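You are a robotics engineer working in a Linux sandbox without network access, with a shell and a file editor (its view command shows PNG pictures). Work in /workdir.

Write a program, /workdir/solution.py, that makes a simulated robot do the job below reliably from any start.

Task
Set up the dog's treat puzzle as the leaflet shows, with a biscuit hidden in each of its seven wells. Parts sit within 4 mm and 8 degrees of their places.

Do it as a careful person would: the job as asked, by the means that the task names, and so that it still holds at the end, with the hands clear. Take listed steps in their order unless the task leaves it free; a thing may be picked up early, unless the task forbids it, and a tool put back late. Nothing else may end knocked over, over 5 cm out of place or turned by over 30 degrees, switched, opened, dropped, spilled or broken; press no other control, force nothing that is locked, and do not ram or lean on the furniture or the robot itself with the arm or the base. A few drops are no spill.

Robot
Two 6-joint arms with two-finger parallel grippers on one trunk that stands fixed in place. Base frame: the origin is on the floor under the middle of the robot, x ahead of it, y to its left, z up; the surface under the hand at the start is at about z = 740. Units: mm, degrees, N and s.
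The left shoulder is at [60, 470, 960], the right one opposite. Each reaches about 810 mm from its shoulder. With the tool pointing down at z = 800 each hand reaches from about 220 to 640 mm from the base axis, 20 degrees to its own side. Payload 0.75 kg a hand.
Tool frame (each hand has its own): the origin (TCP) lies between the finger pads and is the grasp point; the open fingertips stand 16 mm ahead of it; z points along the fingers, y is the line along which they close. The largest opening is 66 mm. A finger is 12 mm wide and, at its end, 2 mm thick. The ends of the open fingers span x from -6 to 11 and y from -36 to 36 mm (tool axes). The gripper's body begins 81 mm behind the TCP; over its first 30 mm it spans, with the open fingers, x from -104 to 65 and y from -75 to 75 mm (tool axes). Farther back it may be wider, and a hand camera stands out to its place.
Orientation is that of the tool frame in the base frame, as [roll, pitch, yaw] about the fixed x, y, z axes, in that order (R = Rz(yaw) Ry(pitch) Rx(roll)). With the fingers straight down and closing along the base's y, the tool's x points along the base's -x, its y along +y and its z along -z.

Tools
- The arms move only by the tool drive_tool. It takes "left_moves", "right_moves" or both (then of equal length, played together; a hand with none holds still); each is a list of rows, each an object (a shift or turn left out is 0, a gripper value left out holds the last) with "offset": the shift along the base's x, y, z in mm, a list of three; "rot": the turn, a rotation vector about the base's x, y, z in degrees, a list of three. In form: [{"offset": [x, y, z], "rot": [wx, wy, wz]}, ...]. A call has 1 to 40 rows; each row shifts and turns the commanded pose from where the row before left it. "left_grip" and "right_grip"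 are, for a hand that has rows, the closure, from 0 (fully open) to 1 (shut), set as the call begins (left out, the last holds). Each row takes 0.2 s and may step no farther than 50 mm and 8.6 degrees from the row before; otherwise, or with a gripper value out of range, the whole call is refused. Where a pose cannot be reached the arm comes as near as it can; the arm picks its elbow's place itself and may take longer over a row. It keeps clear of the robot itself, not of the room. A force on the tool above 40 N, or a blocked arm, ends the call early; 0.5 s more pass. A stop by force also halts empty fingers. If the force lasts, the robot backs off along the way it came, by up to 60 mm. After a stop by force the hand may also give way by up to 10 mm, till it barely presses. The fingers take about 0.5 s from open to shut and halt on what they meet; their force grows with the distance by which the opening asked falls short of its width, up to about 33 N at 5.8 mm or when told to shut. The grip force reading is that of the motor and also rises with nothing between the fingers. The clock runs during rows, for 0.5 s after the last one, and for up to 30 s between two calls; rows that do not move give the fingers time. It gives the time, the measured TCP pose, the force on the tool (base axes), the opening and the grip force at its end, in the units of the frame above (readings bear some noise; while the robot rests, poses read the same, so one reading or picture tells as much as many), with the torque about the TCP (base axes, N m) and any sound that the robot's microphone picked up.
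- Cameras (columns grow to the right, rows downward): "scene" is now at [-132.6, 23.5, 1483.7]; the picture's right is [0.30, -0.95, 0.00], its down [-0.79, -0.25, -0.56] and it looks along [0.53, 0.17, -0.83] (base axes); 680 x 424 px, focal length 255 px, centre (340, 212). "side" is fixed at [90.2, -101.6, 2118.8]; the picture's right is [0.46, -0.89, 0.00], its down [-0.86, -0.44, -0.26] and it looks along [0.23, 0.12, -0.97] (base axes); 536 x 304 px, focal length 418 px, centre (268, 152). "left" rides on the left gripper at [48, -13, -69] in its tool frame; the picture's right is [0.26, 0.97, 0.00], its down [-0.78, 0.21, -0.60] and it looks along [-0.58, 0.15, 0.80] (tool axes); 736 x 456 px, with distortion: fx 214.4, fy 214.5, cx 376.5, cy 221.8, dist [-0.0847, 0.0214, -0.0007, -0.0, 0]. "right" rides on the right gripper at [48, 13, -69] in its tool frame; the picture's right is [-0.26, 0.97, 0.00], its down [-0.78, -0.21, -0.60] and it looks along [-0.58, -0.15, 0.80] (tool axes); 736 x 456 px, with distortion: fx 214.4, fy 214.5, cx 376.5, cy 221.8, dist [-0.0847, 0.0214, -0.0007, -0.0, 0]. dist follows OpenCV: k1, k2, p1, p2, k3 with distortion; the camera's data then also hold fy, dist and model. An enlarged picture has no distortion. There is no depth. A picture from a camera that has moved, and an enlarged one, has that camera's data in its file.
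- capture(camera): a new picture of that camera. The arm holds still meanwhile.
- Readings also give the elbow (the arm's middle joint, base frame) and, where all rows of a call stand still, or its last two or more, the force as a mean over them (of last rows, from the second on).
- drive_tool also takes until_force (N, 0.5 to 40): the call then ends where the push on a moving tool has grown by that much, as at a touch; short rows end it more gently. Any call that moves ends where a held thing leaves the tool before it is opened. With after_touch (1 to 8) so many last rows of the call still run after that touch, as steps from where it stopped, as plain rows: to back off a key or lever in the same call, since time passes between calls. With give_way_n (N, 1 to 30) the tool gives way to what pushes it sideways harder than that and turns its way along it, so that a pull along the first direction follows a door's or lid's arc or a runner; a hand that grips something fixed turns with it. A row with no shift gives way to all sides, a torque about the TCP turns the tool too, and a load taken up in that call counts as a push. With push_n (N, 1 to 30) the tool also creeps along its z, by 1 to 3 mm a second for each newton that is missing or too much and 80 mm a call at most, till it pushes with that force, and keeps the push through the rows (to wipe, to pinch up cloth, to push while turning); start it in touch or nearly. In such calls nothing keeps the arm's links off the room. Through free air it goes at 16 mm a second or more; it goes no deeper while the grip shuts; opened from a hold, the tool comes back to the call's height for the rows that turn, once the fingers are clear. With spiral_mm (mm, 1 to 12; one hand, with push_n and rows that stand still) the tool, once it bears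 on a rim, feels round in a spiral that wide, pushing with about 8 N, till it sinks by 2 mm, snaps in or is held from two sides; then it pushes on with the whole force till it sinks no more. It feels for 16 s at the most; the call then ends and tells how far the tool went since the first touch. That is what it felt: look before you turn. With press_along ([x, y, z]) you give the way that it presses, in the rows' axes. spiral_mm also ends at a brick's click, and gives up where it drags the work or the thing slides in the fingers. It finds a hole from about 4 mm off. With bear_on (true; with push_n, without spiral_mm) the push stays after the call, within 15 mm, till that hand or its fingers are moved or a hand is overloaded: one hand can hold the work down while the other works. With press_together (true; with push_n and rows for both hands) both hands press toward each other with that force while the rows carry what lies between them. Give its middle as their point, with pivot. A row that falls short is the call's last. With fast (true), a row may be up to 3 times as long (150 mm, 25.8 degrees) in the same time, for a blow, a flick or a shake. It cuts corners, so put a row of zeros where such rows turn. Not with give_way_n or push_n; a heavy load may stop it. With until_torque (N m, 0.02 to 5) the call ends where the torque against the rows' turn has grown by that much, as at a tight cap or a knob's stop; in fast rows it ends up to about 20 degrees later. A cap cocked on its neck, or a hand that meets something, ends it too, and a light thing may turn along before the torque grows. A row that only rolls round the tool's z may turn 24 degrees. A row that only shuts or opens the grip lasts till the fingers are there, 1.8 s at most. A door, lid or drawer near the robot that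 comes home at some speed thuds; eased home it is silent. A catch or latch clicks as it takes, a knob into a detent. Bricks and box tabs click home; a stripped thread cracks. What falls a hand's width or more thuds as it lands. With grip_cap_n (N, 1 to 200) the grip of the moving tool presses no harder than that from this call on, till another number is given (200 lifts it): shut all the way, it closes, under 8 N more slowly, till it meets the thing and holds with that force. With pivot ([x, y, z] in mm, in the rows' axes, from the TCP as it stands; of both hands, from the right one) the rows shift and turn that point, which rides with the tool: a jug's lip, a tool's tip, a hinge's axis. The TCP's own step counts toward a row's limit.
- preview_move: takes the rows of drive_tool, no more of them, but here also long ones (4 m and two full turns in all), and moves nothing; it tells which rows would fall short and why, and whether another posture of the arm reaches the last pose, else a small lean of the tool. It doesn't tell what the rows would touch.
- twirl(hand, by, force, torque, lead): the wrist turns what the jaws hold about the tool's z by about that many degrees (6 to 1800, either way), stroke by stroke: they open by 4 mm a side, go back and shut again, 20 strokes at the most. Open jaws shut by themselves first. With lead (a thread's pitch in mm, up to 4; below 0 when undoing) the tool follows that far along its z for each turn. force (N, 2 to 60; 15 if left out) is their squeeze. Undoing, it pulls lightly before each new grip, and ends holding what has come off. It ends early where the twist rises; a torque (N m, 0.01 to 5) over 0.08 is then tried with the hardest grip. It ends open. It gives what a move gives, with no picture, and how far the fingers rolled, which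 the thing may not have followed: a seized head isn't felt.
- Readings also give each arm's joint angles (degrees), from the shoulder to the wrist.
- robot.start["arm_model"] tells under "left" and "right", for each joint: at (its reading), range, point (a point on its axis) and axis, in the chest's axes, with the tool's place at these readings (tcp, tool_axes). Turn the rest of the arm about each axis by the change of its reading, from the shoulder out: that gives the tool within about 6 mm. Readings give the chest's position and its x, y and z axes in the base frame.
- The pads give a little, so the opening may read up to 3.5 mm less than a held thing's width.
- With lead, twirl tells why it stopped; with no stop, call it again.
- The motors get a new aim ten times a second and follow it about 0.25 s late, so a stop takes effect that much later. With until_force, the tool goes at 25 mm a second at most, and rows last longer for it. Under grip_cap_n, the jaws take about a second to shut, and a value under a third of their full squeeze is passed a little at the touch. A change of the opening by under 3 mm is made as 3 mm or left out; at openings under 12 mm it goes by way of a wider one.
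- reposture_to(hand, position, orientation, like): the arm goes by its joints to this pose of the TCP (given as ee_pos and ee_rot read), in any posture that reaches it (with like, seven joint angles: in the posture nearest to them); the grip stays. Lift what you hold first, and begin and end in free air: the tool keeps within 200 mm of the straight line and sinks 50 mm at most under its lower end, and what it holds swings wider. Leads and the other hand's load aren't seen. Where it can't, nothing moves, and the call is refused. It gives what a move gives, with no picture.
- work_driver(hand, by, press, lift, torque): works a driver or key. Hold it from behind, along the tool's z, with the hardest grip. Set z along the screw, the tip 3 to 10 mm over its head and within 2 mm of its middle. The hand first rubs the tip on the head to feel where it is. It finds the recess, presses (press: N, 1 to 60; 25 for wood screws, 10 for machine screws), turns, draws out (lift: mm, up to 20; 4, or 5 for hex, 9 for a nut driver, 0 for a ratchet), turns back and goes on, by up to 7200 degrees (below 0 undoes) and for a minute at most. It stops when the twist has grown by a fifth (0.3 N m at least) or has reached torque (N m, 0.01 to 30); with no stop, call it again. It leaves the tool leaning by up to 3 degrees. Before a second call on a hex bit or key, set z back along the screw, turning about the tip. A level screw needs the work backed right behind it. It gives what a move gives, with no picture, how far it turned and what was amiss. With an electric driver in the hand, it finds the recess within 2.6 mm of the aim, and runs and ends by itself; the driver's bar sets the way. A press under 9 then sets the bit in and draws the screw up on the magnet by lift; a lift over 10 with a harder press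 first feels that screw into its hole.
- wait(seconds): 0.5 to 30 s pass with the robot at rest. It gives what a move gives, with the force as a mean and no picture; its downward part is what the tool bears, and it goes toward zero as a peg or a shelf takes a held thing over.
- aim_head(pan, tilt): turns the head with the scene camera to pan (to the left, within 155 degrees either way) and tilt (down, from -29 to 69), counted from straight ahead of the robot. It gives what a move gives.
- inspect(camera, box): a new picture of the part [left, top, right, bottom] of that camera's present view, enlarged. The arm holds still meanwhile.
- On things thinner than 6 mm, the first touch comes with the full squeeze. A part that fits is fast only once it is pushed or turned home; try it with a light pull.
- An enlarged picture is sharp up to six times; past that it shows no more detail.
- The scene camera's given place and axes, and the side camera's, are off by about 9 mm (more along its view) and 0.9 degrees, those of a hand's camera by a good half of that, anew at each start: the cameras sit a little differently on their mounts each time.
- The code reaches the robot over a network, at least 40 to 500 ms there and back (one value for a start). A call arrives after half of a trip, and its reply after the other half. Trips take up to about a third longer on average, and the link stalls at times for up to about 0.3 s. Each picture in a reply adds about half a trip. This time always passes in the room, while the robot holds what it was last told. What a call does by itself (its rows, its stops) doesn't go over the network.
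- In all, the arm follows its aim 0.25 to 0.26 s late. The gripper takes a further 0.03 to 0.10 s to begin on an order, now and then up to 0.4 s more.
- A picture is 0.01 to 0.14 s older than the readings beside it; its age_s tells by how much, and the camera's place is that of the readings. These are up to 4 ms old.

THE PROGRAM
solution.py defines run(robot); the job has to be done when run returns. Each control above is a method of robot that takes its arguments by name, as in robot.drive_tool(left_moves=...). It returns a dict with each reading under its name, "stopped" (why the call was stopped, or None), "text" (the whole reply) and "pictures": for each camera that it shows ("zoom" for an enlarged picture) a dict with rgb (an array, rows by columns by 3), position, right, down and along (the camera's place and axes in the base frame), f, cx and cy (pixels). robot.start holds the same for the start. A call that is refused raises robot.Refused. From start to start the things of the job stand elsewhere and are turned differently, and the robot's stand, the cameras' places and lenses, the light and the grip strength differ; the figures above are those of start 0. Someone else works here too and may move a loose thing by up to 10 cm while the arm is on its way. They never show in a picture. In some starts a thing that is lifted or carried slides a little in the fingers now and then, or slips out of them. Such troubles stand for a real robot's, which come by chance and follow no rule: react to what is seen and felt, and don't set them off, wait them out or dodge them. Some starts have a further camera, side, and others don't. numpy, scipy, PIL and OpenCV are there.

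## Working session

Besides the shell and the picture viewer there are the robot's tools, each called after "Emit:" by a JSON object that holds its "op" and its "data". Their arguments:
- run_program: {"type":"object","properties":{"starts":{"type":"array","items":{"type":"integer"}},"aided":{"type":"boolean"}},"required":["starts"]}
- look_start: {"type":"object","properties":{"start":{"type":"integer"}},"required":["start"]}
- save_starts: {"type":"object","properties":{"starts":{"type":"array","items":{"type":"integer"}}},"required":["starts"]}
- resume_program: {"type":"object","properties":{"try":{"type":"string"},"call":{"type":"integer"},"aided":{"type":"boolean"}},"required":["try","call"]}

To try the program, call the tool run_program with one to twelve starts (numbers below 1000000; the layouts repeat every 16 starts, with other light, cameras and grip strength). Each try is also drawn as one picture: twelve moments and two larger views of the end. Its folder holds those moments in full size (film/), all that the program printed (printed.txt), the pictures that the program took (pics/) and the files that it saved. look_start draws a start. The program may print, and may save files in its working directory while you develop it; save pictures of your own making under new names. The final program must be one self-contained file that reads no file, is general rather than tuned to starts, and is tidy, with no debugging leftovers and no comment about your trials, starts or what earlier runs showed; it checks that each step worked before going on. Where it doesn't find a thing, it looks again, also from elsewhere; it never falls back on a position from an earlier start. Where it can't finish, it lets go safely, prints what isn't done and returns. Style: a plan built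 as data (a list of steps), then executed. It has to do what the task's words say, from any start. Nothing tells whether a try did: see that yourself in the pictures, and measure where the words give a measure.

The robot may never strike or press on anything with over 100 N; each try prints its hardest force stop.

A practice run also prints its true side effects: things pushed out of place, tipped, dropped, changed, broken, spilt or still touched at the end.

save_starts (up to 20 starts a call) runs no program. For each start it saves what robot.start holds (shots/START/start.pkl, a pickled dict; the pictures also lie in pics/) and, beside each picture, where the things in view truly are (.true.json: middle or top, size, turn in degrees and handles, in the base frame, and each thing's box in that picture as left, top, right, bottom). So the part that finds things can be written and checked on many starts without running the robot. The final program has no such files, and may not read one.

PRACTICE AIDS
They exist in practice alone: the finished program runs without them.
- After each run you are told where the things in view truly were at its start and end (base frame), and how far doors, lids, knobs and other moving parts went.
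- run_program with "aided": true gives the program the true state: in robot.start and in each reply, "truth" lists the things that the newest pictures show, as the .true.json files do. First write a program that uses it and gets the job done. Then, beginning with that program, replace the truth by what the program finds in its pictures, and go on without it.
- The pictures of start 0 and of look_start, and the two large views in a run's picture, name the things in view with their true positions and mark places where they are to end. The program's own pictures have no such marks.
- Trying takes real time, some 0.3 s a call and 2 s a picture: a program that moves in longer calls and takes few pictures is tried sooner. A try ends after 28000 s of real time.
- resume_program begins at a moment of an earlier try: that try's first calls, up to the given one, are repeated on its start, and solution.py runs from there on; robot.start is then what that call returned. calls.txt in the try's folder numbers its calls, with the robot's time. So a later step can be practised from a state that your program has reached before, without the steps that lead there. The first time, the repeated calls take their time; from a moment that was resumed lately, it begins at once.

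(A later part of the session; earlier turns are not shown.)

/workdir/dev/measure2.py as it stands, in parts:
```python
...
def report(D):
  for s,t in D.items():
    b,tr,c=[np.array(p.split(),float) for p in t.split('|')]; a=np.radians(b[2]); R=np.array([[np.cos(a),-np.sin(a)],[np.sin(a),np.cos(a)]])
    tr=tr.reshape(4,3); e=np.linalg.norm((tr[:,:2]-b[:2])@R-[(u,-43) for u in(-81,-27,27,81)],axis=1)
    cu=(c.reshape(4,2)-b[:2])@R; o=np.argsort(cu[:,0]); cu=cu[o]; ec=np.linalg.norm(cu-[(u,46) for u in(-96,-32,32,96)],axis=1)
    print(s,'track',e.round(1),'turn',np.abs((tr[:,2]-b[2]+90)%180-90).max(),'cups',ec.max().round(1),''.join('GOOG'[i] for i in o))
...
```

Emit:
{"op": "run_program", "data": {"starts": [164,165,166,167,168,169,170,171,172,173,174,175]}}

```text
start 164: the program ran to its end; ended at 990 s after 409 calls; force stops 0; side effects: none; picture: runs/040_start164/film.png
truly, at the start (base frame, mm): dog puzzle board middle [561.0, -120.0, 759.0], turned -91.0 degrees; round dog biscuit middle [456.0, -577.0, 747.0], turned 113.0 degrees; round dog biscuit middle [631.0, -626.0, 747.0], turned -8.0 degrees; round dog biscuit middle [446.0, -357.0, 754.0], turned -34.0 degrees; round dog biscuit middle [408.0, -163.0, 747.0], turned -165.0 degrees; round dog biscuit middle [502.0, -380.0, 754.0], turned 90.0 degrees; round dog biscuit middle [648.0, -286.0, 754.0], turned 116.0 degrees; round dog biscuit middle [474.0, -488.0, 752.0], turned 84.0 degrees; blue sliding cover middle [725.0, 202.0, 753.0], turned 13.0 degrees; red sliding cover middle [587.0, 82.0, 760.0], turned -3.0 degrees; yellow sliding cover middle [421.0, 98.0, 760.0], turned 29.0 degrees; bone stop block middle [540.0, 195.0, 761.0], turned -90.0 degrees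; green hiding cup middle [624.0, 310.0, 762.0], turned 159.0 degrees; orange hiding cup middle [479.0, 321.0, 762.0], turned 21.0 degrees; orange hiding cup middle [385.0, -350.0, 762.0], turned 89.0 degrees; green hiding cup middle [655.0, -458.0, 769.0], turned -61.0 degrees
truly, at the end (base frame, mm): dog puzzle board middle [561.0, -120.0, 759.0], turned -91.0 degrees; round dog biscuit middle [521.0, -38.0, 757.0], turned -6.0 degrees; round dog biscuit middle [606.0, -153.0, 757.0], turned 27.0 degrees; round dog biscuit middle [519.0, -94.0, 757.0], turned 165.0 degrees; round dog biscuit middle [517.0, -148.0, 757.0], turned 89.0 degrees; round dog biscuit middle [608.0, -24.0, 757.0], turned 102.0 degrees; round dog biscuit middle [607.0, -89.0, 757.0], turned -125.0 degrees; blue sliding cover middle [519.0, -38.0, 781.0], turned -90.0 degrees; red sliding cover middle [518.0, -91.0, 781.0], turned -90.0 degrees; yellow sliding cover middle [519.0, -144.0, 781.0], turned 90.0 degrees; bone stop block middle [516.0, -202.0, 782.0], turned 89.0 degrees; green hiding cup middle [606.0, -217.0, 790.0], turned 107.0 degrees; orange hiding cup middle [606.0, -154.0, 790.0], turned -32.0 degrees; orange hiding cup middle [608.0, -90.0, 790.0], turned -178.0 degrees; green hiding cup middle [610.0, -24.0, 790.0], turned 2.0 degrees; biscuit mat middle [540.0, -380.0, 743.0], turned -90.0 degrees

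start 165: the program ran to its end; ended at 944 s after 372 calls; force stops 0; side effects: none; picture: runs/040_start165/film.png
truly, at the start (base frame, mm): dog puzzle board middle [500.0, 90.0, 759.0], turned -90.0 degrees; round dog biscuit middle [592.0, -189.0, 754.0], turned 67.0 degrees; round dog biscuit middle [394.0, -401.0, 747.0], turned 98.0 degrees; round dog biscuit middle [492.0, -126.0, 754.0], turned 92.0 degrees; round dog biscuit middle [401.0, -92.0, 754.0], turned -165.0 degrees; round dog biscuit middle [452.0, -180.0, 754.0], turned 90.0 degrees; round dog biscuit middle [570.0, -133.0, 754.0], turned 62.0 degrees; round dog biscuit middle [342.0, -21.0, 747.0], turned -18.0 degrees; blue sliding cover middle [668.0, 268.0, 753.0], turned 98.0 degrees; red sliding cover middle [564.0, 295.0, 760.0], turned -28.0 degrees; yellow sliding cover middle [360.0, 58.0, 753.0], turned -27.0 degrees; bone stop block middle [583.0, 473.0, 758.0], turned 82.0 degrees; green hiding cup middle [389.0, 529.0, 762.0], turned -150.0 degrees; orange hiding cup middle [351.0, 172.0, 762.0], turned -58.0 degrees; orange hiding cup middle [478.0, -354.0, 762.0], turned -61.0 degrees; green hiding cup middle [719.0, -382.0, 762.0], turned -75.0 degrees
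truly, at the end (base frame, mm): dog puzzle board middle [500.0, 90.0, 759.0], turned -90.0 degrees; round dog biscuit middle [545.0, -7.0, 757.0], turned 66.0 degrees; round dog biscuit middle [455.0, 63.0, 757.0], turned 127.0 degrees; round dog biscuit middle [545.0, 123.0, 757.0], turned 93.0 degrees; round dog biscuit middle [456.0, 172.0, 757.0], turned -103.0 degrees; round dog biscuit middle [456.0, 117.0, 757.0], turned 90.0 degrees; round dog biscuit middle [545.0, 59.0, 757.0], turned 92.0 degrees; round dog biscuit middle [545.0, 187.0, 757.0], turned 6.0 degrees; blue sliding cover middle [458.0, 171.0, 781.0], turned 90.0 degrees; red sliding cover middle [458.0, 118.0, 781.0], turned -90.0 degrees; yellow sliding cover middle [458.0, 65.0, 781.0], turned -90.0 degrees; bone stop block middle [456.0, 10.0, 782.0], turned 90.0 degrees; green hiding cup middle [545.0, 186.0, 790.0], turned 167.0 degrees; orange hiding cup middle [546.0, 122.0, 790.0], turned -58.0 degrees; orange hiding cup middle [545.0, 58.0, 790.0], turned -5.0 degrees; green hiding cup middle [545.0, -6.0, 790.0], turned -44.0 degrees

start 166: the program ran to its end; ended at 928 s after 366 calls; force stops 0; side effects: none; picture: runs/040_start166/film.png
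truly, at the start (base frame, mm): dog puzzle board middle [474.0, -19.0, 759.0], turned -86.0 degrees; round dog biscuit middle [329.0, -375.0, 754.0], turned 59.0 degrees; round dog biscuit middle [605.0, -497.0, 747.0], turned 166.0 degrees; round dog biscuit middle [336.0, -467.0, 747.0], turned -31.0 degrees; round dog biscuit middle [324.0, -82.0, 747.0], turned 8.0 degrees; round dog biscuit middle [402.0, -280.0, 754.0], turned 90.0 degrees; round dog biscuit middle [275.0, -392.0, 747.0], turned 76.0 degrees; round dog biscuit middle [534.0, -476.0, 747.0], turned 98.0 degrees; blue sliding cover middle [318.0, 432.0, 753.0], turned 76.0 degrees; red sliding cover middle [319.0, 73.0, 753.0], turned -9.0 degrees; yellow sliding cover middle [350.0, 174.0, 760.0], turned -67.0 degrees; bone stop block middle [542.0, 254.0, 761.0], turned 129.0 degrees; green hiding cup middle [682.0, 463.0, 762.0], turned 117.0 degrees; orange hiding cup middle [441.0, 209.0, 769.0], turned -115.0 degrees; orange hiding cup middle [332.0, -298.0, 769.0], turned -24.0 degrees; green hiding cup middle [461.0, -227.0, 769.0], turned 16.0 degrees
truly, at the end (base frame, mm): dog puzzle board middle [474.0, -19.0, 759.0], turned -86.0 degrees; round dog biscuit middle [433.0, -48.0, 757.0], turned -126.0 degrees; round dog biscuit middle [517.0, 16.0, 757.0], turned -125.0 degrees; round dog biscuit middle [521.0, -48.0, 757.0], turned 115.0 degrees; round dog biscuit middle [512.0, 81.0, 757.0], turned 22.0 degrees; round dog biscuit middle [424.0, 58.0, 757.0], turned 148.0 degrees; round dog biscuit middle [527.0, -112.0, 757.0], turned -149.0 degrees; blue sliding cover middle [424.0, 59.0, 781.0], turned 94.0 degrees; red sliding cover middle [428.0, 6.0, 781.0], turned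 -86.0 degrees; yellow sliding cover middle [433.0, -46.0, 781.0], turned -86.0 degrees; bone stop block middle [436.0, -104.0, 782.0], turned -86.0 degrees; green hiding cup middle [513.0, 80.0, 790.0], turned 80.0 degrees; orange hiding cup middle [517.0, 16.0, 790.0], turned -169.0 degrees; orange hiding cup middle [522.0, -49.0, 790.0], turned 52.0 degrees; green hiding cup middle [527.0, -113.0, 790.0], turned 19.0 degrees; biscuit mat middle [440.0, -280.0, 743.0], turned -90.0 degrees

start 167: the program ran to its end; ended at 1266 s after 505 calls; force stops 0; side effects: none; picture: runs/040_start167/film.png
truly, at the start (base frame, mm): dog puzzle board middle [439.0, -5.0, 759.0], turned -97.0 degrees; round dog biscuit middle [283.0, -202.0, 747.0], turned -122.0 degrees; round dog biscuit middle [289.0, -37.0, 747.0], turned 57.0 degrees; round dog biscuit middle [579.0, -186.0, 751.0], turned -159.0 degrees; round dog biscuit middle [562.0, -337.0, 754.0], turned 34.0 degrees; round dog biscuit middle [402.0, -280.0, 754.0], turned 90.0 degrees; round dog biscuit middle [296.0, -101.0, 747.0], turned -88.0 degrees; round dog biscuit middle [487.0, -506.0, 747.0], turned 160.0 degrees; blue sliding cover middle [440.0, 205.0, 760.0], turned -90.0 degrees; red sliding cover middle [380.0, 469.0, 753.0], turned 88.0 degrees; yellow sliding cover middle [522.0, 215.0, 760.0], turned 78.0 degrees; bone stop block middle [440.0, 295.0, 761.0], turned -90.0 degrees; green hiding cup middle [705.0, 231.0, 762.0], turned -3.0 degrees; orange hiding cup middle [597.0, 53.0, 762.0], turned -75.0 degrees; orange hiding cup middle [341.0, -431.0, 762.0], turned 58.0 degrees; green hiding cup middle [585.0, -82.0, 762.0], turned -9.0 degrees
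truly, at the end (base frame, mm): dog puzzle board middle [439.0, -6.0, 759.0], turned -97.0 degrees; round dog biscuit middle [480.0, -43.0, 757.0], turned -158.0 degrees; round dog biscuit middle [496.0, 84.0, 757.0], turned 95.0 degrees; round dog biscuit middle [474.0, -106.0, 757.0], turned -87.0 degrees; round dog biscuit middle [487.0, 20.0, 757.0], turned 75.0 degrees; round dog biscuit middle [392.0, -28.0, 757.0], turned 62.0 degrees; round dog biscuit middle [407.0, 79.0, 757.0], turned -42.0 degrees; round dog biscuit middle [398.0, 26.0, 757.0], turned -175.0 degrees; blue sliding cover middle [407.0, 81.0, 781.0], turned -97.0 degrees; red sliding cover middle [399.0, 28.0, 781.0], turned 83.0 degrees; yellow sliding cover middle [392.0, -27.0, 781.0], turned 83.0 degrees; bone stop block middle [385.0, -82.0, 782.0], turned 83.0 degrees; green hiding cup middle [472.0, -107.0, 790.0], turned 179.0 degrees; orange hiding cup middle [480.0, -43.0, 790.0], turned -91.0 degrees; orange hiding cup middle [488.0, 20.0, 790.0], turned -178.0 degrees; green hiding cup middle [495.0, 84.0, 790.0], turned -17.0 degrees
Setback: stopped in row 10 (left hand): the held thing left the tool; the commanded pose is now the measured one
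Setback: stopped in row 4 (left hand): the held thing left the tool; the commanded pose is now the measured one
Setback: the green cup is out of reach
Setback: the green cup is out of reach
Setback: the green cup is out of reach
Setback: the green cup is out of reach
Setback: the green cup is out of reach

start 168: the program ran to its end; ended at 1003 s after 421 calls; force stops 0; side effects: none; picture: runs/040_start168/film.png
truly, at the start (base frame, mm): dog puzzle board middle [450.0, -10.0, 759.0], turned -90.0 degrees; round dog biscuit middle [393.0, -462.0, 747.0], turned -167.0 degrees; round dog biscuit middle [306.0, -39.0, 747.0], turned -2.0 degrees; round dog biscuit middle [285.0, -249.0, 747.0], turned -138.0 degrees; round dog biscuit middle [597.0, -500.0, 747.0], turned 177.0 degrees; round dog biscuit middle [402.0, -280.0, 754.0], turned 90.0 degrees; round dog biscuit middle [669.0, -330.0, 747.0], turned -38.0 degrees; round dog biscuit middle [314.0, -89.0, 747.0], turned -179.0 degrees; blue sliding cover middle [485.0, 234.0, 760.0], turned 74.0 degrees; red sliding cover middle [338.0, 206.0, 760.0], turned 76.0 degrees; yellow sliding cover middle [304.0, 89.0, 753.0], turned -19.0 degrees; bone stop block middle [455.0, 505.0, 754.0], turned -96.0 degrees; green hiding cup middle [589.0, 57.0, 762.0], turned -119.0 degrees; orange hiding cup middle [593.0, -69.0, 762.0], turned -101.0 degrees; orange hiding cup middle [477.0, -322.0, 769.0], turned 3.0 degrees; green hiding cup middle [523.0, -216.0, 769.0], turned 155.0 degrees
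truly, at the end (base frame, mm): dog puzzle board middle [450.0, -10.0, 759.0], turned -90.0 degrees; round dog biscuit middle [497.0, 85.0, 757.0], turned 18.0 degrees; round dog biscuit middle [496.0, -106.0, 757.0], turned -119.0 degrees; round dog biscuit middle [406.0, 16.0, 757.0], turned -173.0 degrees; round dog biscuit middle [406.0, -37.0, 757.0], turned 68.0 degrees; round dog biscuit middle [496.0, 21.0, 757.0], turned 2.0 degrees; round dog biscuit middle [408.0, 71.0, 757.0], turned -117.0 degrees; blue sliding cover middle [406.0, 72.0, 781.0], turned 90.0 degrees; red sliding cover middle [406.0, 19.0, 781.0], turned 90.0 degrees; yellow sliding cover middle [407.0, -34.0, 781.0], turned -90.0 degrees; bone stop block middle [406.0, -92.0, 782.0], turned 90.0 degrees; green hiding cup middle [496.0, -106.0, 790.0], turned -38.0 degrees; orange hiding cup middle [496.0, 22.0, 790.0], turned -92.0 degrees; orange hiding cup middle [496.0, -43.0, 790.0], turned 23.0 degrees; green hiding cup middle [496.0, 87.0, 790.0], turned -173.0 degrees; biscuit mat middle [440.0, -280.0, 743.0], turned -90.0 degrees
Setback: stopped in row 6 (left hand): the held thing left the tool; the commanded pose is now the measured one
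Setback: stopped in row 7 (right hand): the held thing left the tool; the commanded pose is now the measured one

start 169: the program ran to its end; ended at 876 s after 355 calls; force stops 0; side effects: none; picture: runs/040_start169/film.png
truly, at the start (base frame, mm): dog puzzle board middle [450.0, -10.0, 759.0], turned -90.0 degrees; round dog biscuit middle [311.0, -122.0, 747.0], turned 156.0 degrees; round dog biscuit middle [491.0, -265.0, 754.0], turned 147.0 degrees; round dog biscuit middle [612.0, -189.0, 747.0], turned -6.0 degrees; round dog biscuit middle [284.0, -252.0, 747.0], turned -63.0 degrees; round dog biscuit middle [404.0, -291.0, 754.0], turned 90.0 degrees; round dog biscuit middle [431.0, -342.0, 754.0], turned 72.0 degrees; round dog biscuit middle [576.0, -71.0, 747.0], turned -153.0 degrees; blue sliding cover middle [421.0, 189.0, 760.0], turned -88.0 degrees; red sliding cover middle [457.0, 390.0, 753.0], turned 14.0 degrees; yellow sliding cover middle [315.0, -56.0, 753.0], turned -6.0 degrees; bone stop block middle [337.0, 425.0, 754.0], turned 86.0 degrees; green hiding cup middle [528.0, 320.0, 769.0], turned 102.0 degrees; orange hiding cup middle [276.0, 252.0, 768.0], turned 169.0 degrees; orange hiding cup middle [572.0, -460.0, 762.0], turned 26.0 degrees; green hiding cup middle [707.0, -286.0, 762.0], turned -21.0 degrees
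truly, at the end (base frame, mm): dog puzzle board middle [450.0, -9.0, 759.0], turned -90.0 degrees; round dog biscuit middle [495.0, 86.0, 757.0], turned -173.0 degrees; round dog biscuit middle [495.0, 23.0, 757.0], turned 128.0 degrees; round dog biscuit middle [407.0, 70.0, 757.0], turned -4.0 degrees; round dog biscuit middle [495.0, -42.0, 757.0], turned -14.0 degrees; round dog biscuit middle [407.0, -38.0, 757.0], turned 81.0 degrees; round dog biscuit middle [406.0, 17.0, 757.0], turned 63.0 degrees; round dog biscuit middle [496.0, -106.0, 757.0], turned -121.0 degrees; blue sliding cover middle [408.0, 73.0, 781.0], turned -90.0 degrees; red sliding cover middle [406.0, 20.0, 781.0], turned -90.0 degrees; yellow sliding cover middle [408.0, -33.0, 781.0], turned -90.0 degrees; bone stop block middle [406.0, -91.0, 782.0], turned -90.0 degrees; green hiding cup middle [496.0, 86.0, 790.0], turned 84.0 degrees; orange hiding cup middle [495.0, 23.0, 790.0], turned -66.0 degrees; orange hiding cup middle [496.0, -43.0, 790.0], turned 66.0 degrees; green hiding cup middle [496.0, -106.0, 790.0], turned 49.0 degrees

start 170: the program ran to its end; ended at 1011 s after 380 calls; force stops 0; side effects: none; picture: runs/040_start170/film.png
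truly, at the start (base frame, mm): dog puzzle board middle [453.0, -7.0, 759.0], turned -91.0 degrees; round dog biscuit middle [386.0, -531.0, 747.0], turned 127.0 degrees; round dog biscuit middle [311.0, -120.0, 747.0], turned -136.0 degrees; round dog biscuit middle [704.0, -335.0, 747.0], turned 165.0 degrees; round dog biscuit middle [499.0, -241.0, 754.0], turned -175.0 degrees; round dog biscuit middle [404.0, -278.0, 754.0], turned 88.0 degrees; round dog biscuit middle [580.0, -197.0, 752.0], turned -145.0 degrees; round dog biscuit middle [542.0, -261.0, 754.0], turned 66.0 degrees; blue sliding cover middle [664.0, 307.0, 753.0], turned -42.0 degrees; red sliding cover middle [483.0, 201.0, 760.0], turned -10.0 degrees; yellow sliding cover middle [298.0, 324.0, 759.0], turned -21.0 degrees; bone stop block middle [484.0, 308.0, 761.0], turned -136.0 degrees; green hiding cup middle [388.0, 406.0, 762.0], turned -169.0 degrees; orange hiding cup middle [557.0, 177.0, 769.0], turned 139.0 degrees; orange hiding cup middle [281.0, -342.0, 762.0], turned -153.0 degrees; green hiding cup middle [511.0, -548.0, 762.0], turned 137.0 degrees
truly, at the end (base frame, mm): dog puzzle board middle [453.0, -6.0, 759.0], turned -91.0 degrees; round dog biscuit middle [409.0, -33.0, 757.0], turned 146.0 degrees; round dog biscuit middle [501.0, 89.0, 757.0], turned -101.0 degrees; round dog biscuit middle [497.0, -40.0, 757.0], turned 155.0 degrees; round dog biscuit middle [498.0, 24.0, 757.0], turned 164.0 degrees; round dog biscuit middle [409.0, 21.0, 757.0], turned 45.0 degrees; round dog biscuit middle [496.0, -105.0, 757.0], turned -43.0 degrees; round dog biscuit middle [412.0, 74.0, 757.0], turned 96.0 degrees; blue sliding cover middle [413.0, 77.0, 781.0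], turned -91.0 degrees; red sliding cover middle [410.0, 24.0, 781.0], turned -91.0 degrees; yellow sliding cover middle [410.0, -29.0, 781.0], turned -91.0 degrees; bone stop block middle [407.0, -87.0, 782.0], turned 88.0 degrees; green hiding cup middle [501.0, 89.0, 790.0], turned 159.0 degrees; orange hiding cup middle [499.0, 25.0, 790.0], turned 115.0 degrees; orange hiding cup middle [498.0, -39.0, 790.0], turned -56.0 degrees; green hiding cup middle [496.0, -103.0, 790.0], turned -175.0 degrees

start 171: the program ran to its end; ended at 780 s after 323 calls; force stops 0; side effects: none; picture: runs/040_start171/film.png
truly, at the start (base frame, mm): dog puzzle board middle [439.0, 31.0, 759.0], turned -86.0 degrees; round dog biscuit middle [504.0, -295.0, 754.0], turned 162.0 degrees; round dog biscuit middle [270.0, -184.0, 747.0], turned 65.0 degrees; round dog biscuit middle [595.0, -92.0, 747.0], turned -16.0 degrees; round dog biscuit middle [289.0, -285.0, 747.0], turned 63.0 degrees; round dog biscuit middle [402.0, -230.0, 754.0], turned 90.0 degrees; round dog biscuit middle [293.0, -74.0, 747.0], turned 64.0 degrees; round dog biscuit middle [475.0, -220.0, 754.0], turned -87.0 degrees; blue sliding cover middle [400.0, 276.0, 760.0], turned 115.0 degrees; red sliding cover middle [454.0, 491.0, 753.0], turned 104.0 degrees; yellow sliding cover middle [315.0, 214.0, 760.0], turned 82.0 degrees; bone stop block middle [297.0, 356.0, 760.0], turned 149.0 degrees; green hiding cup middle [628.0, 491.0, 762.0], turned -28.0 degrees; orange hiding cup middle [707.0, 385.0, 762.0], turned -108.0 degrees; orange hiding cup middle [443.0, -159.0, 769.0], turned -148.0 degrees; green hiding cup middle [630.0, -509.0, 762.0], turned 153.0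 degrees
truly, at the end (base frame, mm): dog puzzle board middle [439.0, 31.0, 759.0], turned -86.0 degrees; round dog biscuit middle [489.0, 2.0, 757.0], turned -10.0 degrees; round dog biscuit middle [390.0, 108.0, 757.0], turned -26.0 degrees; round dog biscuit middle [490.0, -63.0, 757.0], turned 106.0 degrees; round dog biscuit middle [477.0, 131.0, 757.0], turned 98.0 degrees; round dog biscuit middle [393.0, 54.0, 757.0], turned -94.0 degrees; blue sliding cover middle [392.0, 110.0, 781.0], turned 94.0 degrees; red sliding cover middle [395.0, 57.0, 781.0], turned 94.0 degrees; yellow sliding cover middle [397.0, 4.0, 781.0], turned 94.0 degrees; bone stop block middle [403.0, -52.0, 782.0], turned -87.0 degrees; green hiding cup middle [478.0, 130.0, 790.0], turned -64.0 degrees; orange hiding cup middle [482.0, 67.0, 790.0], turned -137.0 degrees; orange hiding cup middle [487.0, 1.0, 790.0], turned -143.0 degrees; green hiding cup middle [491.0, -62.0, 790.0], turned -162.0 degrees; cover mat middle [440.0, 300.0, 743.0], turned -90.0 degrees; biscuit mat middle [440.0, -230.0, 743.0], turned -90.0 degrees

start 172: the program ran to its end; ended at 988 s after 381 calls; force stops 0; side effects: none; picture: runs/040_start172/film.png
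truly, at the start (base frame, mm): dog puzzle board middle [502.0, 33.0, 759.0], turned -90.0 degrees; round dog biscuit middle [390.0, -421.0, 747.0], turned -143.0 degrees; round dog biscuit middle [358.0, -8.0, 747.0], turned -75.0 degrees; round dog biscuit middle [498.0, -297.0, 754.0], turned -41.0 degrees; round dog biscuit middle [342.0, 70.0, 747.0], turned 180.0 degrees; round dog biscuit middle [452.0, -230.0, 754.0], turned 90.0 degrees; round dog biscuit middle [570.0, -383.0, 747.0], turned 12.0 degrees; round dog biscuit middle [726.0, -237.0, 747.0], turned -155.0 degrees; blue sliding cover middle [526.0, 230.0, 760.0], turned 131.0 degrees; red sliding cover middle [364.0, 437.0, 753.0], turned -146.0 degrees; yellow sliding cover middle [366.0, 234.0, 760.0], turned -148.0 degrees; bone stop block middle [647.0, 153.0, 754.0], turned -101.0 degrees; green hiding cup middle [496.0, 343.0, 769.0], turned -122.0 degrees; orange hiding cup middle [672.0, 422.0, 762.0], turned -177.0 degrees; orange hiding cup middle [486.0, -428.0, 762.0], turned -52.0 degrees; green hiding cup middle [309.0, -282.0, 762.0], turned 24.0 degrees
truly, at the end (base frame, mm): dog puzzle board middle [502.0, 33.0, 759.0], turned -90.0 degrees; round dog biscuit middle [549.0, -62.0, 757.0], turned 177.0 degrees; round dog biscuit middle [547.0, 130.0, 757.0], turned -57.0 degrees; round dog biscuit middle [547.0, 66.0, 757.0], turned -37.0 degrees; round dog biscuit middle [460.0, 115.0, 757.0], turned -134.0 degrees; round dog biscuit middle [458.0, 5.0, 757.0], turned 89.0 degrees; round dog biscuit middle [459.0, 60.0, 757.0], turned 55.0 degrees; round dog biscuit middle [548.0, 1.0, 757.0], turned -123.0 degrees; blue sliding cover middle [460.0, 115.0, 781.0],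 turned 90.0 degrees; red sliding cover middle [460.0, 62.0, 781.0], turned 90.0 degrees; yellow sliding cover middle [458.0, 9.0, 781.0], turned -90.0 degrees; bone stop block middle [458.0, -49.0, 782.0], turned 90.0 degrees; green hiding cup middle [547.0, 130.0, 790.0], turned -143.0 degrees; orange hiding cup middle [547.0, 66.0, 790.0], turned -167.0 degrees; orange hiding cup middle [547.0, 1.0, 790.0], turned 58.0 degrees; green hiding cup middle [547.0, -63.0, 790.0], turned 94.0 degrees

start 173: the program ran to its end; ended at 977 s after 398 calls; force stops 0; side effects: none; picture: runs/040_start173/film.png
truly, at the start (base frame, mm): dog puzzle board middle [475.0, -13.0, 759.0], turned -83.0 degrees; round dog biscuit middle [328.0, -59.0, 747.0], turned -17.0 degrees; round dog biscuit middle [399.0, -491.0, 747.0], turned 17.0 degrees; round dog biscuit middle [302.0, -130.0, 747.0], turned -116.0 degrees; round dog biscuit middle [274.0, -264.0, 747.0], turned -23.0 degrees; round dog biscuit middle [402.0, -280.0, 754.0], turned 90.0 degrees; round dog biscuit middle [395.0, -386.0, 752.0], turned -177.0 degrees; round dog biscuit middle [441.0, -545.0, 747.0], turned 139.0 degrees; blue sliding cover middle [487.0, 180.0, 760.0], turned 25.0 degrees; red sliding cover middle [310.0, 201.0, 760.0], turned -116.0 degrees; yellow sliding cover middle [319.0, 76.0, 753.0], turned -5.0 degrees; bone stop block middle [465.0, 461.0, 754.0], turned -98.0 degrees; green hiding cup middle [557.0, 292.0, 769.0], turned -9.0 degrees; orange hiding cup middle [638.0, 392.0, 762.0], turned -68.0 degrees; orange hiding cup middle [536.0, -378.0, 769.0], turned 39.0 degrees; green hiding cup middle [552.0, -215.0, 769.0], turned 76.0 degrees
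truly, at the end (base frame, mm): dog puzzle board middle [475.0, -13.0, 759.0], turned -83.0 degrees; round dog biscuit middle [508.0, 89.0, 757.0], turned 0.0 degrees; round dog biscuit middle [523.0, -40.0, 757.0], turned -7.0 degrees; round dog biscuit middle [421.0, 63.0, 757.0], turned -39.0 degrees; round dog biscuit middle [531.0, -104.0, 757.0], turned -105.0 degrees; round dog biscuit middle [435.0, -45.0, 757.0], turned 66.0 degrees; round dog biscuit middle [515.0, 24.0, 757.0], turned -34.0 degrees; round dog biscuit middle [429.0, 8.0, 757.0], turned -3.0 degrees; blue sliding cover middle [421.0, 63.0, 781.0], turned -83.0 degrees; red sliding cover middle [428.0, 10.0, 781.0], turned -83.0 degrees; yellow sliding cover middle [436.0, -42.0, 781.0], turned -83.0 degrees; bone stop block middle [441.0, -100.0, 782.0], turned 96.0 degrees; green hiding cup middle [509.0, 88.0, 790.0], turned -31.0 degrees; orange hiding cup middle [517.0, 24.0, 790.0], turned -100.0 degrees; orange hiding cup middle [525.0, -39.0, 790.0], turned 45.0 degrees; green hiding cup middle [532.0, -103.0, 790.0], turned 78.0 degrees
Setback: the bone block is not where it was

start 174: the program ran to its end; ended at 937 s after 354 calls; force stops 0; side effects: none; picture: runs/040_start174/film.png
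truly, at the start (base frame, mm): dog puzzle board middle [446.0, 11.0, 759.0], turned -90.0 degrees; round dog biscuit middle [451.0, -475.0, 747.0], turned -103.0 degrees; round dog biscuit middle [272.0, -142.0, 747.0], turned -76.0 degrees; round dog biscuit middle [318.0, -19.0, 747.0], turned -52.0 degrees; round dog biscuit middle [286.0, 85.0, 747.0], turned -48.0 degrees; round dog biscuit middle [402.0, -280.0, 754.0], turned 90.0 degrees; round dog biscuit middle [317.0, -322.0, 754.0], turned -39.0 degrees; round dog biscuit middle [645.0, -482.0, 747.0], turned 153.0 degrees; blue sliding cover middle [440.0, 205.0, 760.0], turned -90.0 degrees; red sliding cover middle [309.0, 223.0, 760.0], turned -83.0 degrees; yellow sliding cover middle [461.0, 444.0, 753.0], turned -112.0 degrees; bone stop block middle [340.0, 348.0, 760.0], turned -77.0 degrees; green hiding cup middle [554.0, 359.0, 766.0], turned 1.0 degrees; orange hiding cup middle [604.0, 126.0, 762.0], turned 80.0 degrees; orange hiding cup middle [506.0, -302.0, 769.0], turned -149.0 degrees; green hiding cup middle [603.0, 51.0, 762.0], turned -32.0 degrees
truly, at the end (base frame, mm): dog puzzle board middle [446.0, 11.0, 759.0], turned -90.0 degrees; round dog biscuit middle [403.0, 38.0, 757.0], turned -137.0 degrees; round dog biscuit middle [492.0, -20.0, 757.0], turned -39.0 degrees; round dog biscuit middle [403.0, 92.0, 757.0], turned 23.0 degrees; round dog biscuit middle [402.0, -16.0, 757.0], turned 71.0 degrees; round dog biscuit middle [490.0, -85.0, 757.0], turned -30.0 degrees; round dog biscuit middle [491.0, 42.0, 757.0], turned -125.0 degrees; blue sliding cover middle [405.0, 93.0, 781.0], turned -90.0 degrees; red sliding cover middle [403.0, 40.0, 781.0], turned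 90.0 degrees; yellow sliding cover middle [402.0, -13.0, 781.0], turned -90.0 degrees; bone stop block middle [402.0, -71.0, 782.0], turned 90.0 degrees; green hiding cup middle [494.0, 106.0, 790.0], turned -39.0 degrees; orange hiding cup middle [493.0, 44.0, 790.0], turned 47.0 degrees; orange hiding cup middle [492.0, -22.0, 790.0], turned -113.0 degrees; green hiding cup middle [491.0, -86.0, 790.0], turned -103.0 degrees; biscuit mat middle [440.0, -280.0, 743.0], turned -90.0 degrees

start 175: the program ran to its end; ended at 900 s after 368 calls; force stops 0; side effects: none; picture: runs/040_start175/film.png
truly, at the start (base frame, mm): dog puzzle board middle [450.0, -110.0, 759.0], turned -90.0 degrees; round dog biscuit middle [277.0, -447.0, 747.0], turned -28.0 degrees; round dog biscuit middle [563.0, -524.0, 747.0], turned -125.0 degrees; round dog biscuit middle [354.0, -371.0, 754.0], turned 107.0 degrees; round dog biscuit middle [532.0, -288.0, 754.0], turned -49.0 degrees; round dog biscuit middle [402.0, -380.0, 754.0], turned 90.0 degrees; round dog biscuit middle [632.0, -304.0, 747.0], turned -70.0 degrees; round dog biscuit middle [676.0, -487.0, 747.0], turned -94.0 degrees; blue sliding cover middle [519.0, 131.0, 760.0], turned 77.0 degrees; red sliding cover middle [518.0, 218.0, 760.0], turned -178.0 degrees; yellow sliding cover middle [310.0, -129.0, 753.0], turned -17.0 degrees; bone stop block middle [413.0, 213.0, 761.0], turned -70.0 degrees; green hiding cup middle [377.0, 299.0, 762.0], turned -53.0 degrees; orange hiding cup middle [301.0, -22.0, 762.0], turned -37.0 degrees; orange hiding cup middle [344.0, -272.0, 768.0], turned 166.0 degrees; green hiding cup middle [619.0, -167.0, 762.0], turned 175.0 degrees
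truly, at the end (base frame, mm): dog puzzle board middle [450.0, -110.0, 759.0], turned -90.0 degrees; round dog biscuit middle [496.0, -141.0, 757.0], turned -68.0 degrees; round dog biscuit middle [496.0, -79.0, 757.0], turned -85.0 degrees; round dog biscuit middle [406.0, -138.0, 757.0], turned 95.0 degrees; round dog biscuit middle [406.0, -30.0, 757.0], turned -60.0 degrees; round dog biscuit middle [495.0, -14.0, 757.0], turned -39.0 degrees; round dog biscuit middle [495.0, -207.0, 757.0], turned -53.0 degrees; blue sliding cover middle [408.0, -28.0, 781.0], turned 90.0 degrees; red sliding cover middle [407.0, -81.0, 781.0], turned 90.0 degrees; yellow sliding cover middle [407.0, -134.0, 781.0], turned -90.0 degrees; bone stop block middle [406.0, -192.0, 782.0], turned 90.0 degrees; green hiding cup middle [495.0, -206.0, 790.0], turned -102.0 degrees; orange hiding cup middle [495.0, -77.0, 790.0], turned -58.0 degrees; orange hiding cup middle [496.0, -143.0, 790.0], turned 96.0 degrees; green hiding cup middle [496.0, -14.0, 790.0], turned -166.0 degrees; biscuit mat middle [440.0, -380.0, 743.0], turned -90.0 degrees
```

```bash
cd /workdir
cd dev && python3 - <<'E'
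from measure2 import report
report({
164:"561 -120 -91|519 -38 -90 518 -91 -90 519 -144 90 516 -202 89|606 -217 606 -154 608 -90 610 -24",
165:"500 90 -90|458 171 90 458 118 -90 458 65 -90 456 10 90|545 186 546 122 545 58 545 -6",
166:"474 -19 -86|424 59 94 428 6 -86 433 -46 -86 436 -104 -86|513 80 517 16 522 -49 527 -113",
167:"439 -6 -97|407 81 -97 399 28 83 392 -27 83 385 -82 83|472 -107 480 -43 488 20 495 84",
168:"450 -10 -90|406 72 90 406 19 90 407 -34 -90 406 -92 90|496 -106 496 22 496 -43 496 87",
169:"450 -9 -90|408 73 -90 406 20 -90 408 -33 -90 406 -91 -90|496 86 495 23 496 -43 496 -106",
170:"453 -6 -91|413 77 -91 410 24 -91 410 -29 -91 407 -87 88|501 89 499 25 498 -39 496 -103",
171:"439 31 -86|392 110 94 395 57 94 397 4 94 403 -52 -87|478 130 482 67 487 1 491 -62",
172:"502 33 -90|460 115 90 460 62 90 458 9 -90 458 -49 90|547 130 547 66 547 1 547 -63",
173:"475 -13 -83|421 63 -83 428 10 -83 436 -42 -83 441 -100 96|509 88 517 24 525 -39 532 -103",
174:"446 11 -90|405 93 -90 403 40 90 402 -13 -90 402 -71 90|494 106 493 44 492 -22 491 -86",
175:"450 -110 -90|408 -28 90 407 -81 90 407 -134 -90 406 -192 90|495 -206 495 -77 496 -143 496 -14"})
E
cd .. && python3 dev/wells.py pics/m1.png 040_start164:561,-120,-91:6 040_start166:474,-19,-86:1 040_start168:450,-10,-90:5 040_start171:439,31,-86:2,4 040_start174:446,11,-90:3 040_start175:450,-110,-90:1
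```

```text
164 track [0.5 1.3 2.7 1.9] turn 1.0 cups 1.6 GOOG
165 track [1.  1.4 2.2 1.4] turn 0.0 cups 1.0 GOOG
166 track [1.5 1.6 2.9 1.4] turn 0.0 cups 1.5 GOOG
167 track [1.6 2.1 1.2 1.7] turn 0.0 cups 1.4 GOOG
168 track [1.4 2.2 3.  1.4] turn 0.0 cups 1.0 GOOG
169 track [1.4 2.2 3.2 1.4] turn 0.0 cups 2.0 GOOG
170 track [2.  2.3 3.3 1.8] turn 1.0 cups 1.3 GOOG
171 track [2.  2.2 3.1 1.5] turn 1.0 cups 1.3 GOOG
172 track [1.4 2.2 3.2 1.4] turn 0.0 cups 1.4 GOOG
173 track [1.7 1.8 3.1 1.8] turn 1.0 cups 0.5 GOOG
174 track [2.2 2.  3.2 1.4] turn 0.0 cups 2.2 GOOG
175 track [1.4 2.  3.  1.4] turn 0.0 cups 1.4 GOOG
```

View /workdir/pics/m1.png

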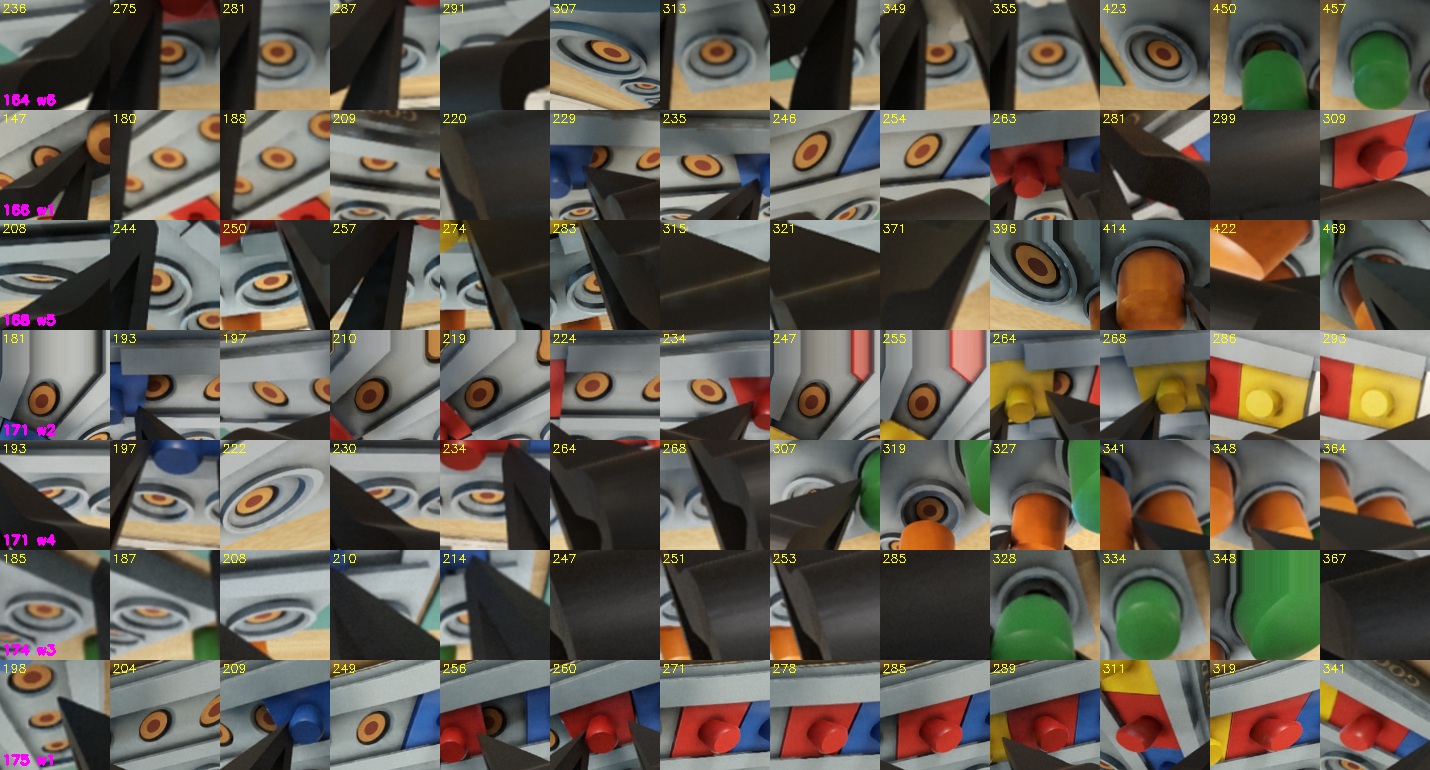

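View /workdir/runs/040_start167/film.png

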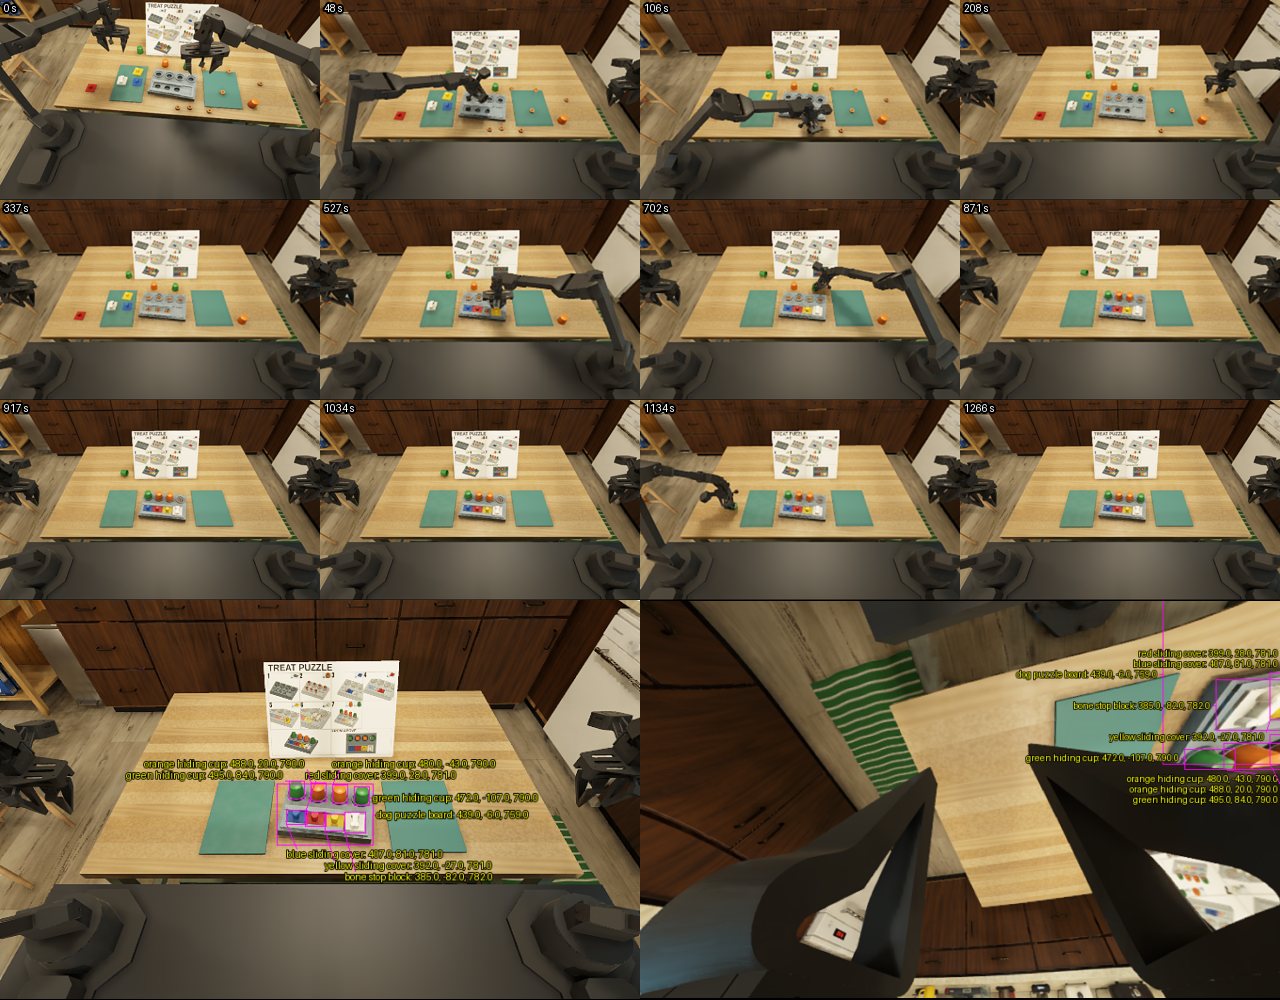

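```bash
cd /workdir; d=runs/040_start167; awk '$2>640 && $2<1140' $d/calls.txt | cut -c1-60 | awk '{print $1,$2,$4}' | grep -v drive_tool | tr '\n' ';' | cut -c1-2600; echo; ls $d/pics | grep png | awk -F_ '$1>335' | tr '\n' ' ' | sed 's/.png//g' | cut -c1-1500
```

```text
263 640.9 capture;272 663.0 reposture_to;273 664.0 aim_head;274 664.1 capture;275 664.6 inspect;276 666.0 aim_head;277 666.1 capture;278 666.3 inspect;279 670.6 inspect;280 678.3 inspect;282 688.2 capture;284 693.7 capture;290 705.8 capture;294 712.0 capture;297 716.6 capture;299 724.9 capture;302 738.0 capture;307 752.5 capture;312 761.1 capture;315 766.1 capture;318 782.8 capture;320 788.2 capture;324 797.7 capture;329 806.1 capture;332 810.9 capture;334 813.8 capture;340 823.6 capture;342 826.6 capture;345 831.5 capture;348 843.7 capture;350 850.1 capture;358 871.5 reposture_to;359 872.5 aim_head;360 872.6 capture;361 873.2 inspect;362 874.8 aim_head;363 874.9 capture;364 875.1 inspect;365 879.7 inspect;366 885.6 inspect;368 897.0 capture;373 914.0 reposture_to;374 915.1 aim_head;375 915.2 capture;376 915.6 inspect;377 917.1 aim_head;378 917.1 capture;379 917.4 inspect;380 921.4 inspect;381 928.3 inspect;383 938.8 capture;388 955.5 reposture_to;389 956.5 aim_head;390 956.6 capture;391 957.1 inspect;392 958.7 aim_head;393 958.7 capture;394 958.9 inspect;395 963.1 inspect;396 968.3 inspect;398 978.2 capture;403 994.5 reposture_to;404 995.6 aim_head;405 995.6 capture;406 996.2 inspect;407 997.7 aim_head;408 997.7 capture;409 998.0 inspect;410 1002.3 inspect;411 1006.8 inspect;413 1017.1 capture;418 1032.5 reposture_to;419 1033.5 aim_head;420 1033.6 capture;421 1034.0 inspect;422 1035.4 aim_head;423 1035.5 capture;424 1035.7 inspect;425 1039.6 inspect;426 1044.8 inspect;428 1055.1 capture;433 1070.9 reposture_to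;434 1071.9 aim_head;435 1072.0 capture;436 1072.4 inspect;437 1073.9 aim_head;438 1073.9 capture;439 1074.1 inspect;440 1077.9 inspect;441 1083.2 inspect;443 1093.4 capture;446 1110.6 capture;453 1133.7 capture;

339_right 342_right 344_right 347_right 353_right 358_right 361_right 365_left 367_left 371_left 376_left 379_left 381_left 387_left 390_left 393_left 396_left 398_left 409_scene 410_zoom 412_scene 413_zoom 414_zoom 415_zoom 417_left 424_scene 425_zoom 427_scene 428_zoom 429_zoom 430_zoom 432_left 439_scene 440_zoom 442_scene 443_zoom 444_zoom 445_zoom 447_left 454_scene 455_zoom 457_scene 458_zoom 459_zoom 460_zoom 462_left 469_scene 470_zoom 472_scene 473_zoom 474_zoom 475_zoom 477_left 484_scene 485_zoom 487_scene 488_zoom 489_zoom 490_zoom 492_left 495_left 503_left 510_left 512_left 517_left 523_left 526_left 531_left 538_right 540_right 546_right 549_right 553_right 556_scene 557_zoom 
```

Emit:
{"op": "save_starts", "data": {"starts": [167]}}

```text
shots/167: start.pkl, pics/000_scene.true.json, pics/000_right.true.json, pics/000_left.true.json, pics/000_side.true.json
```

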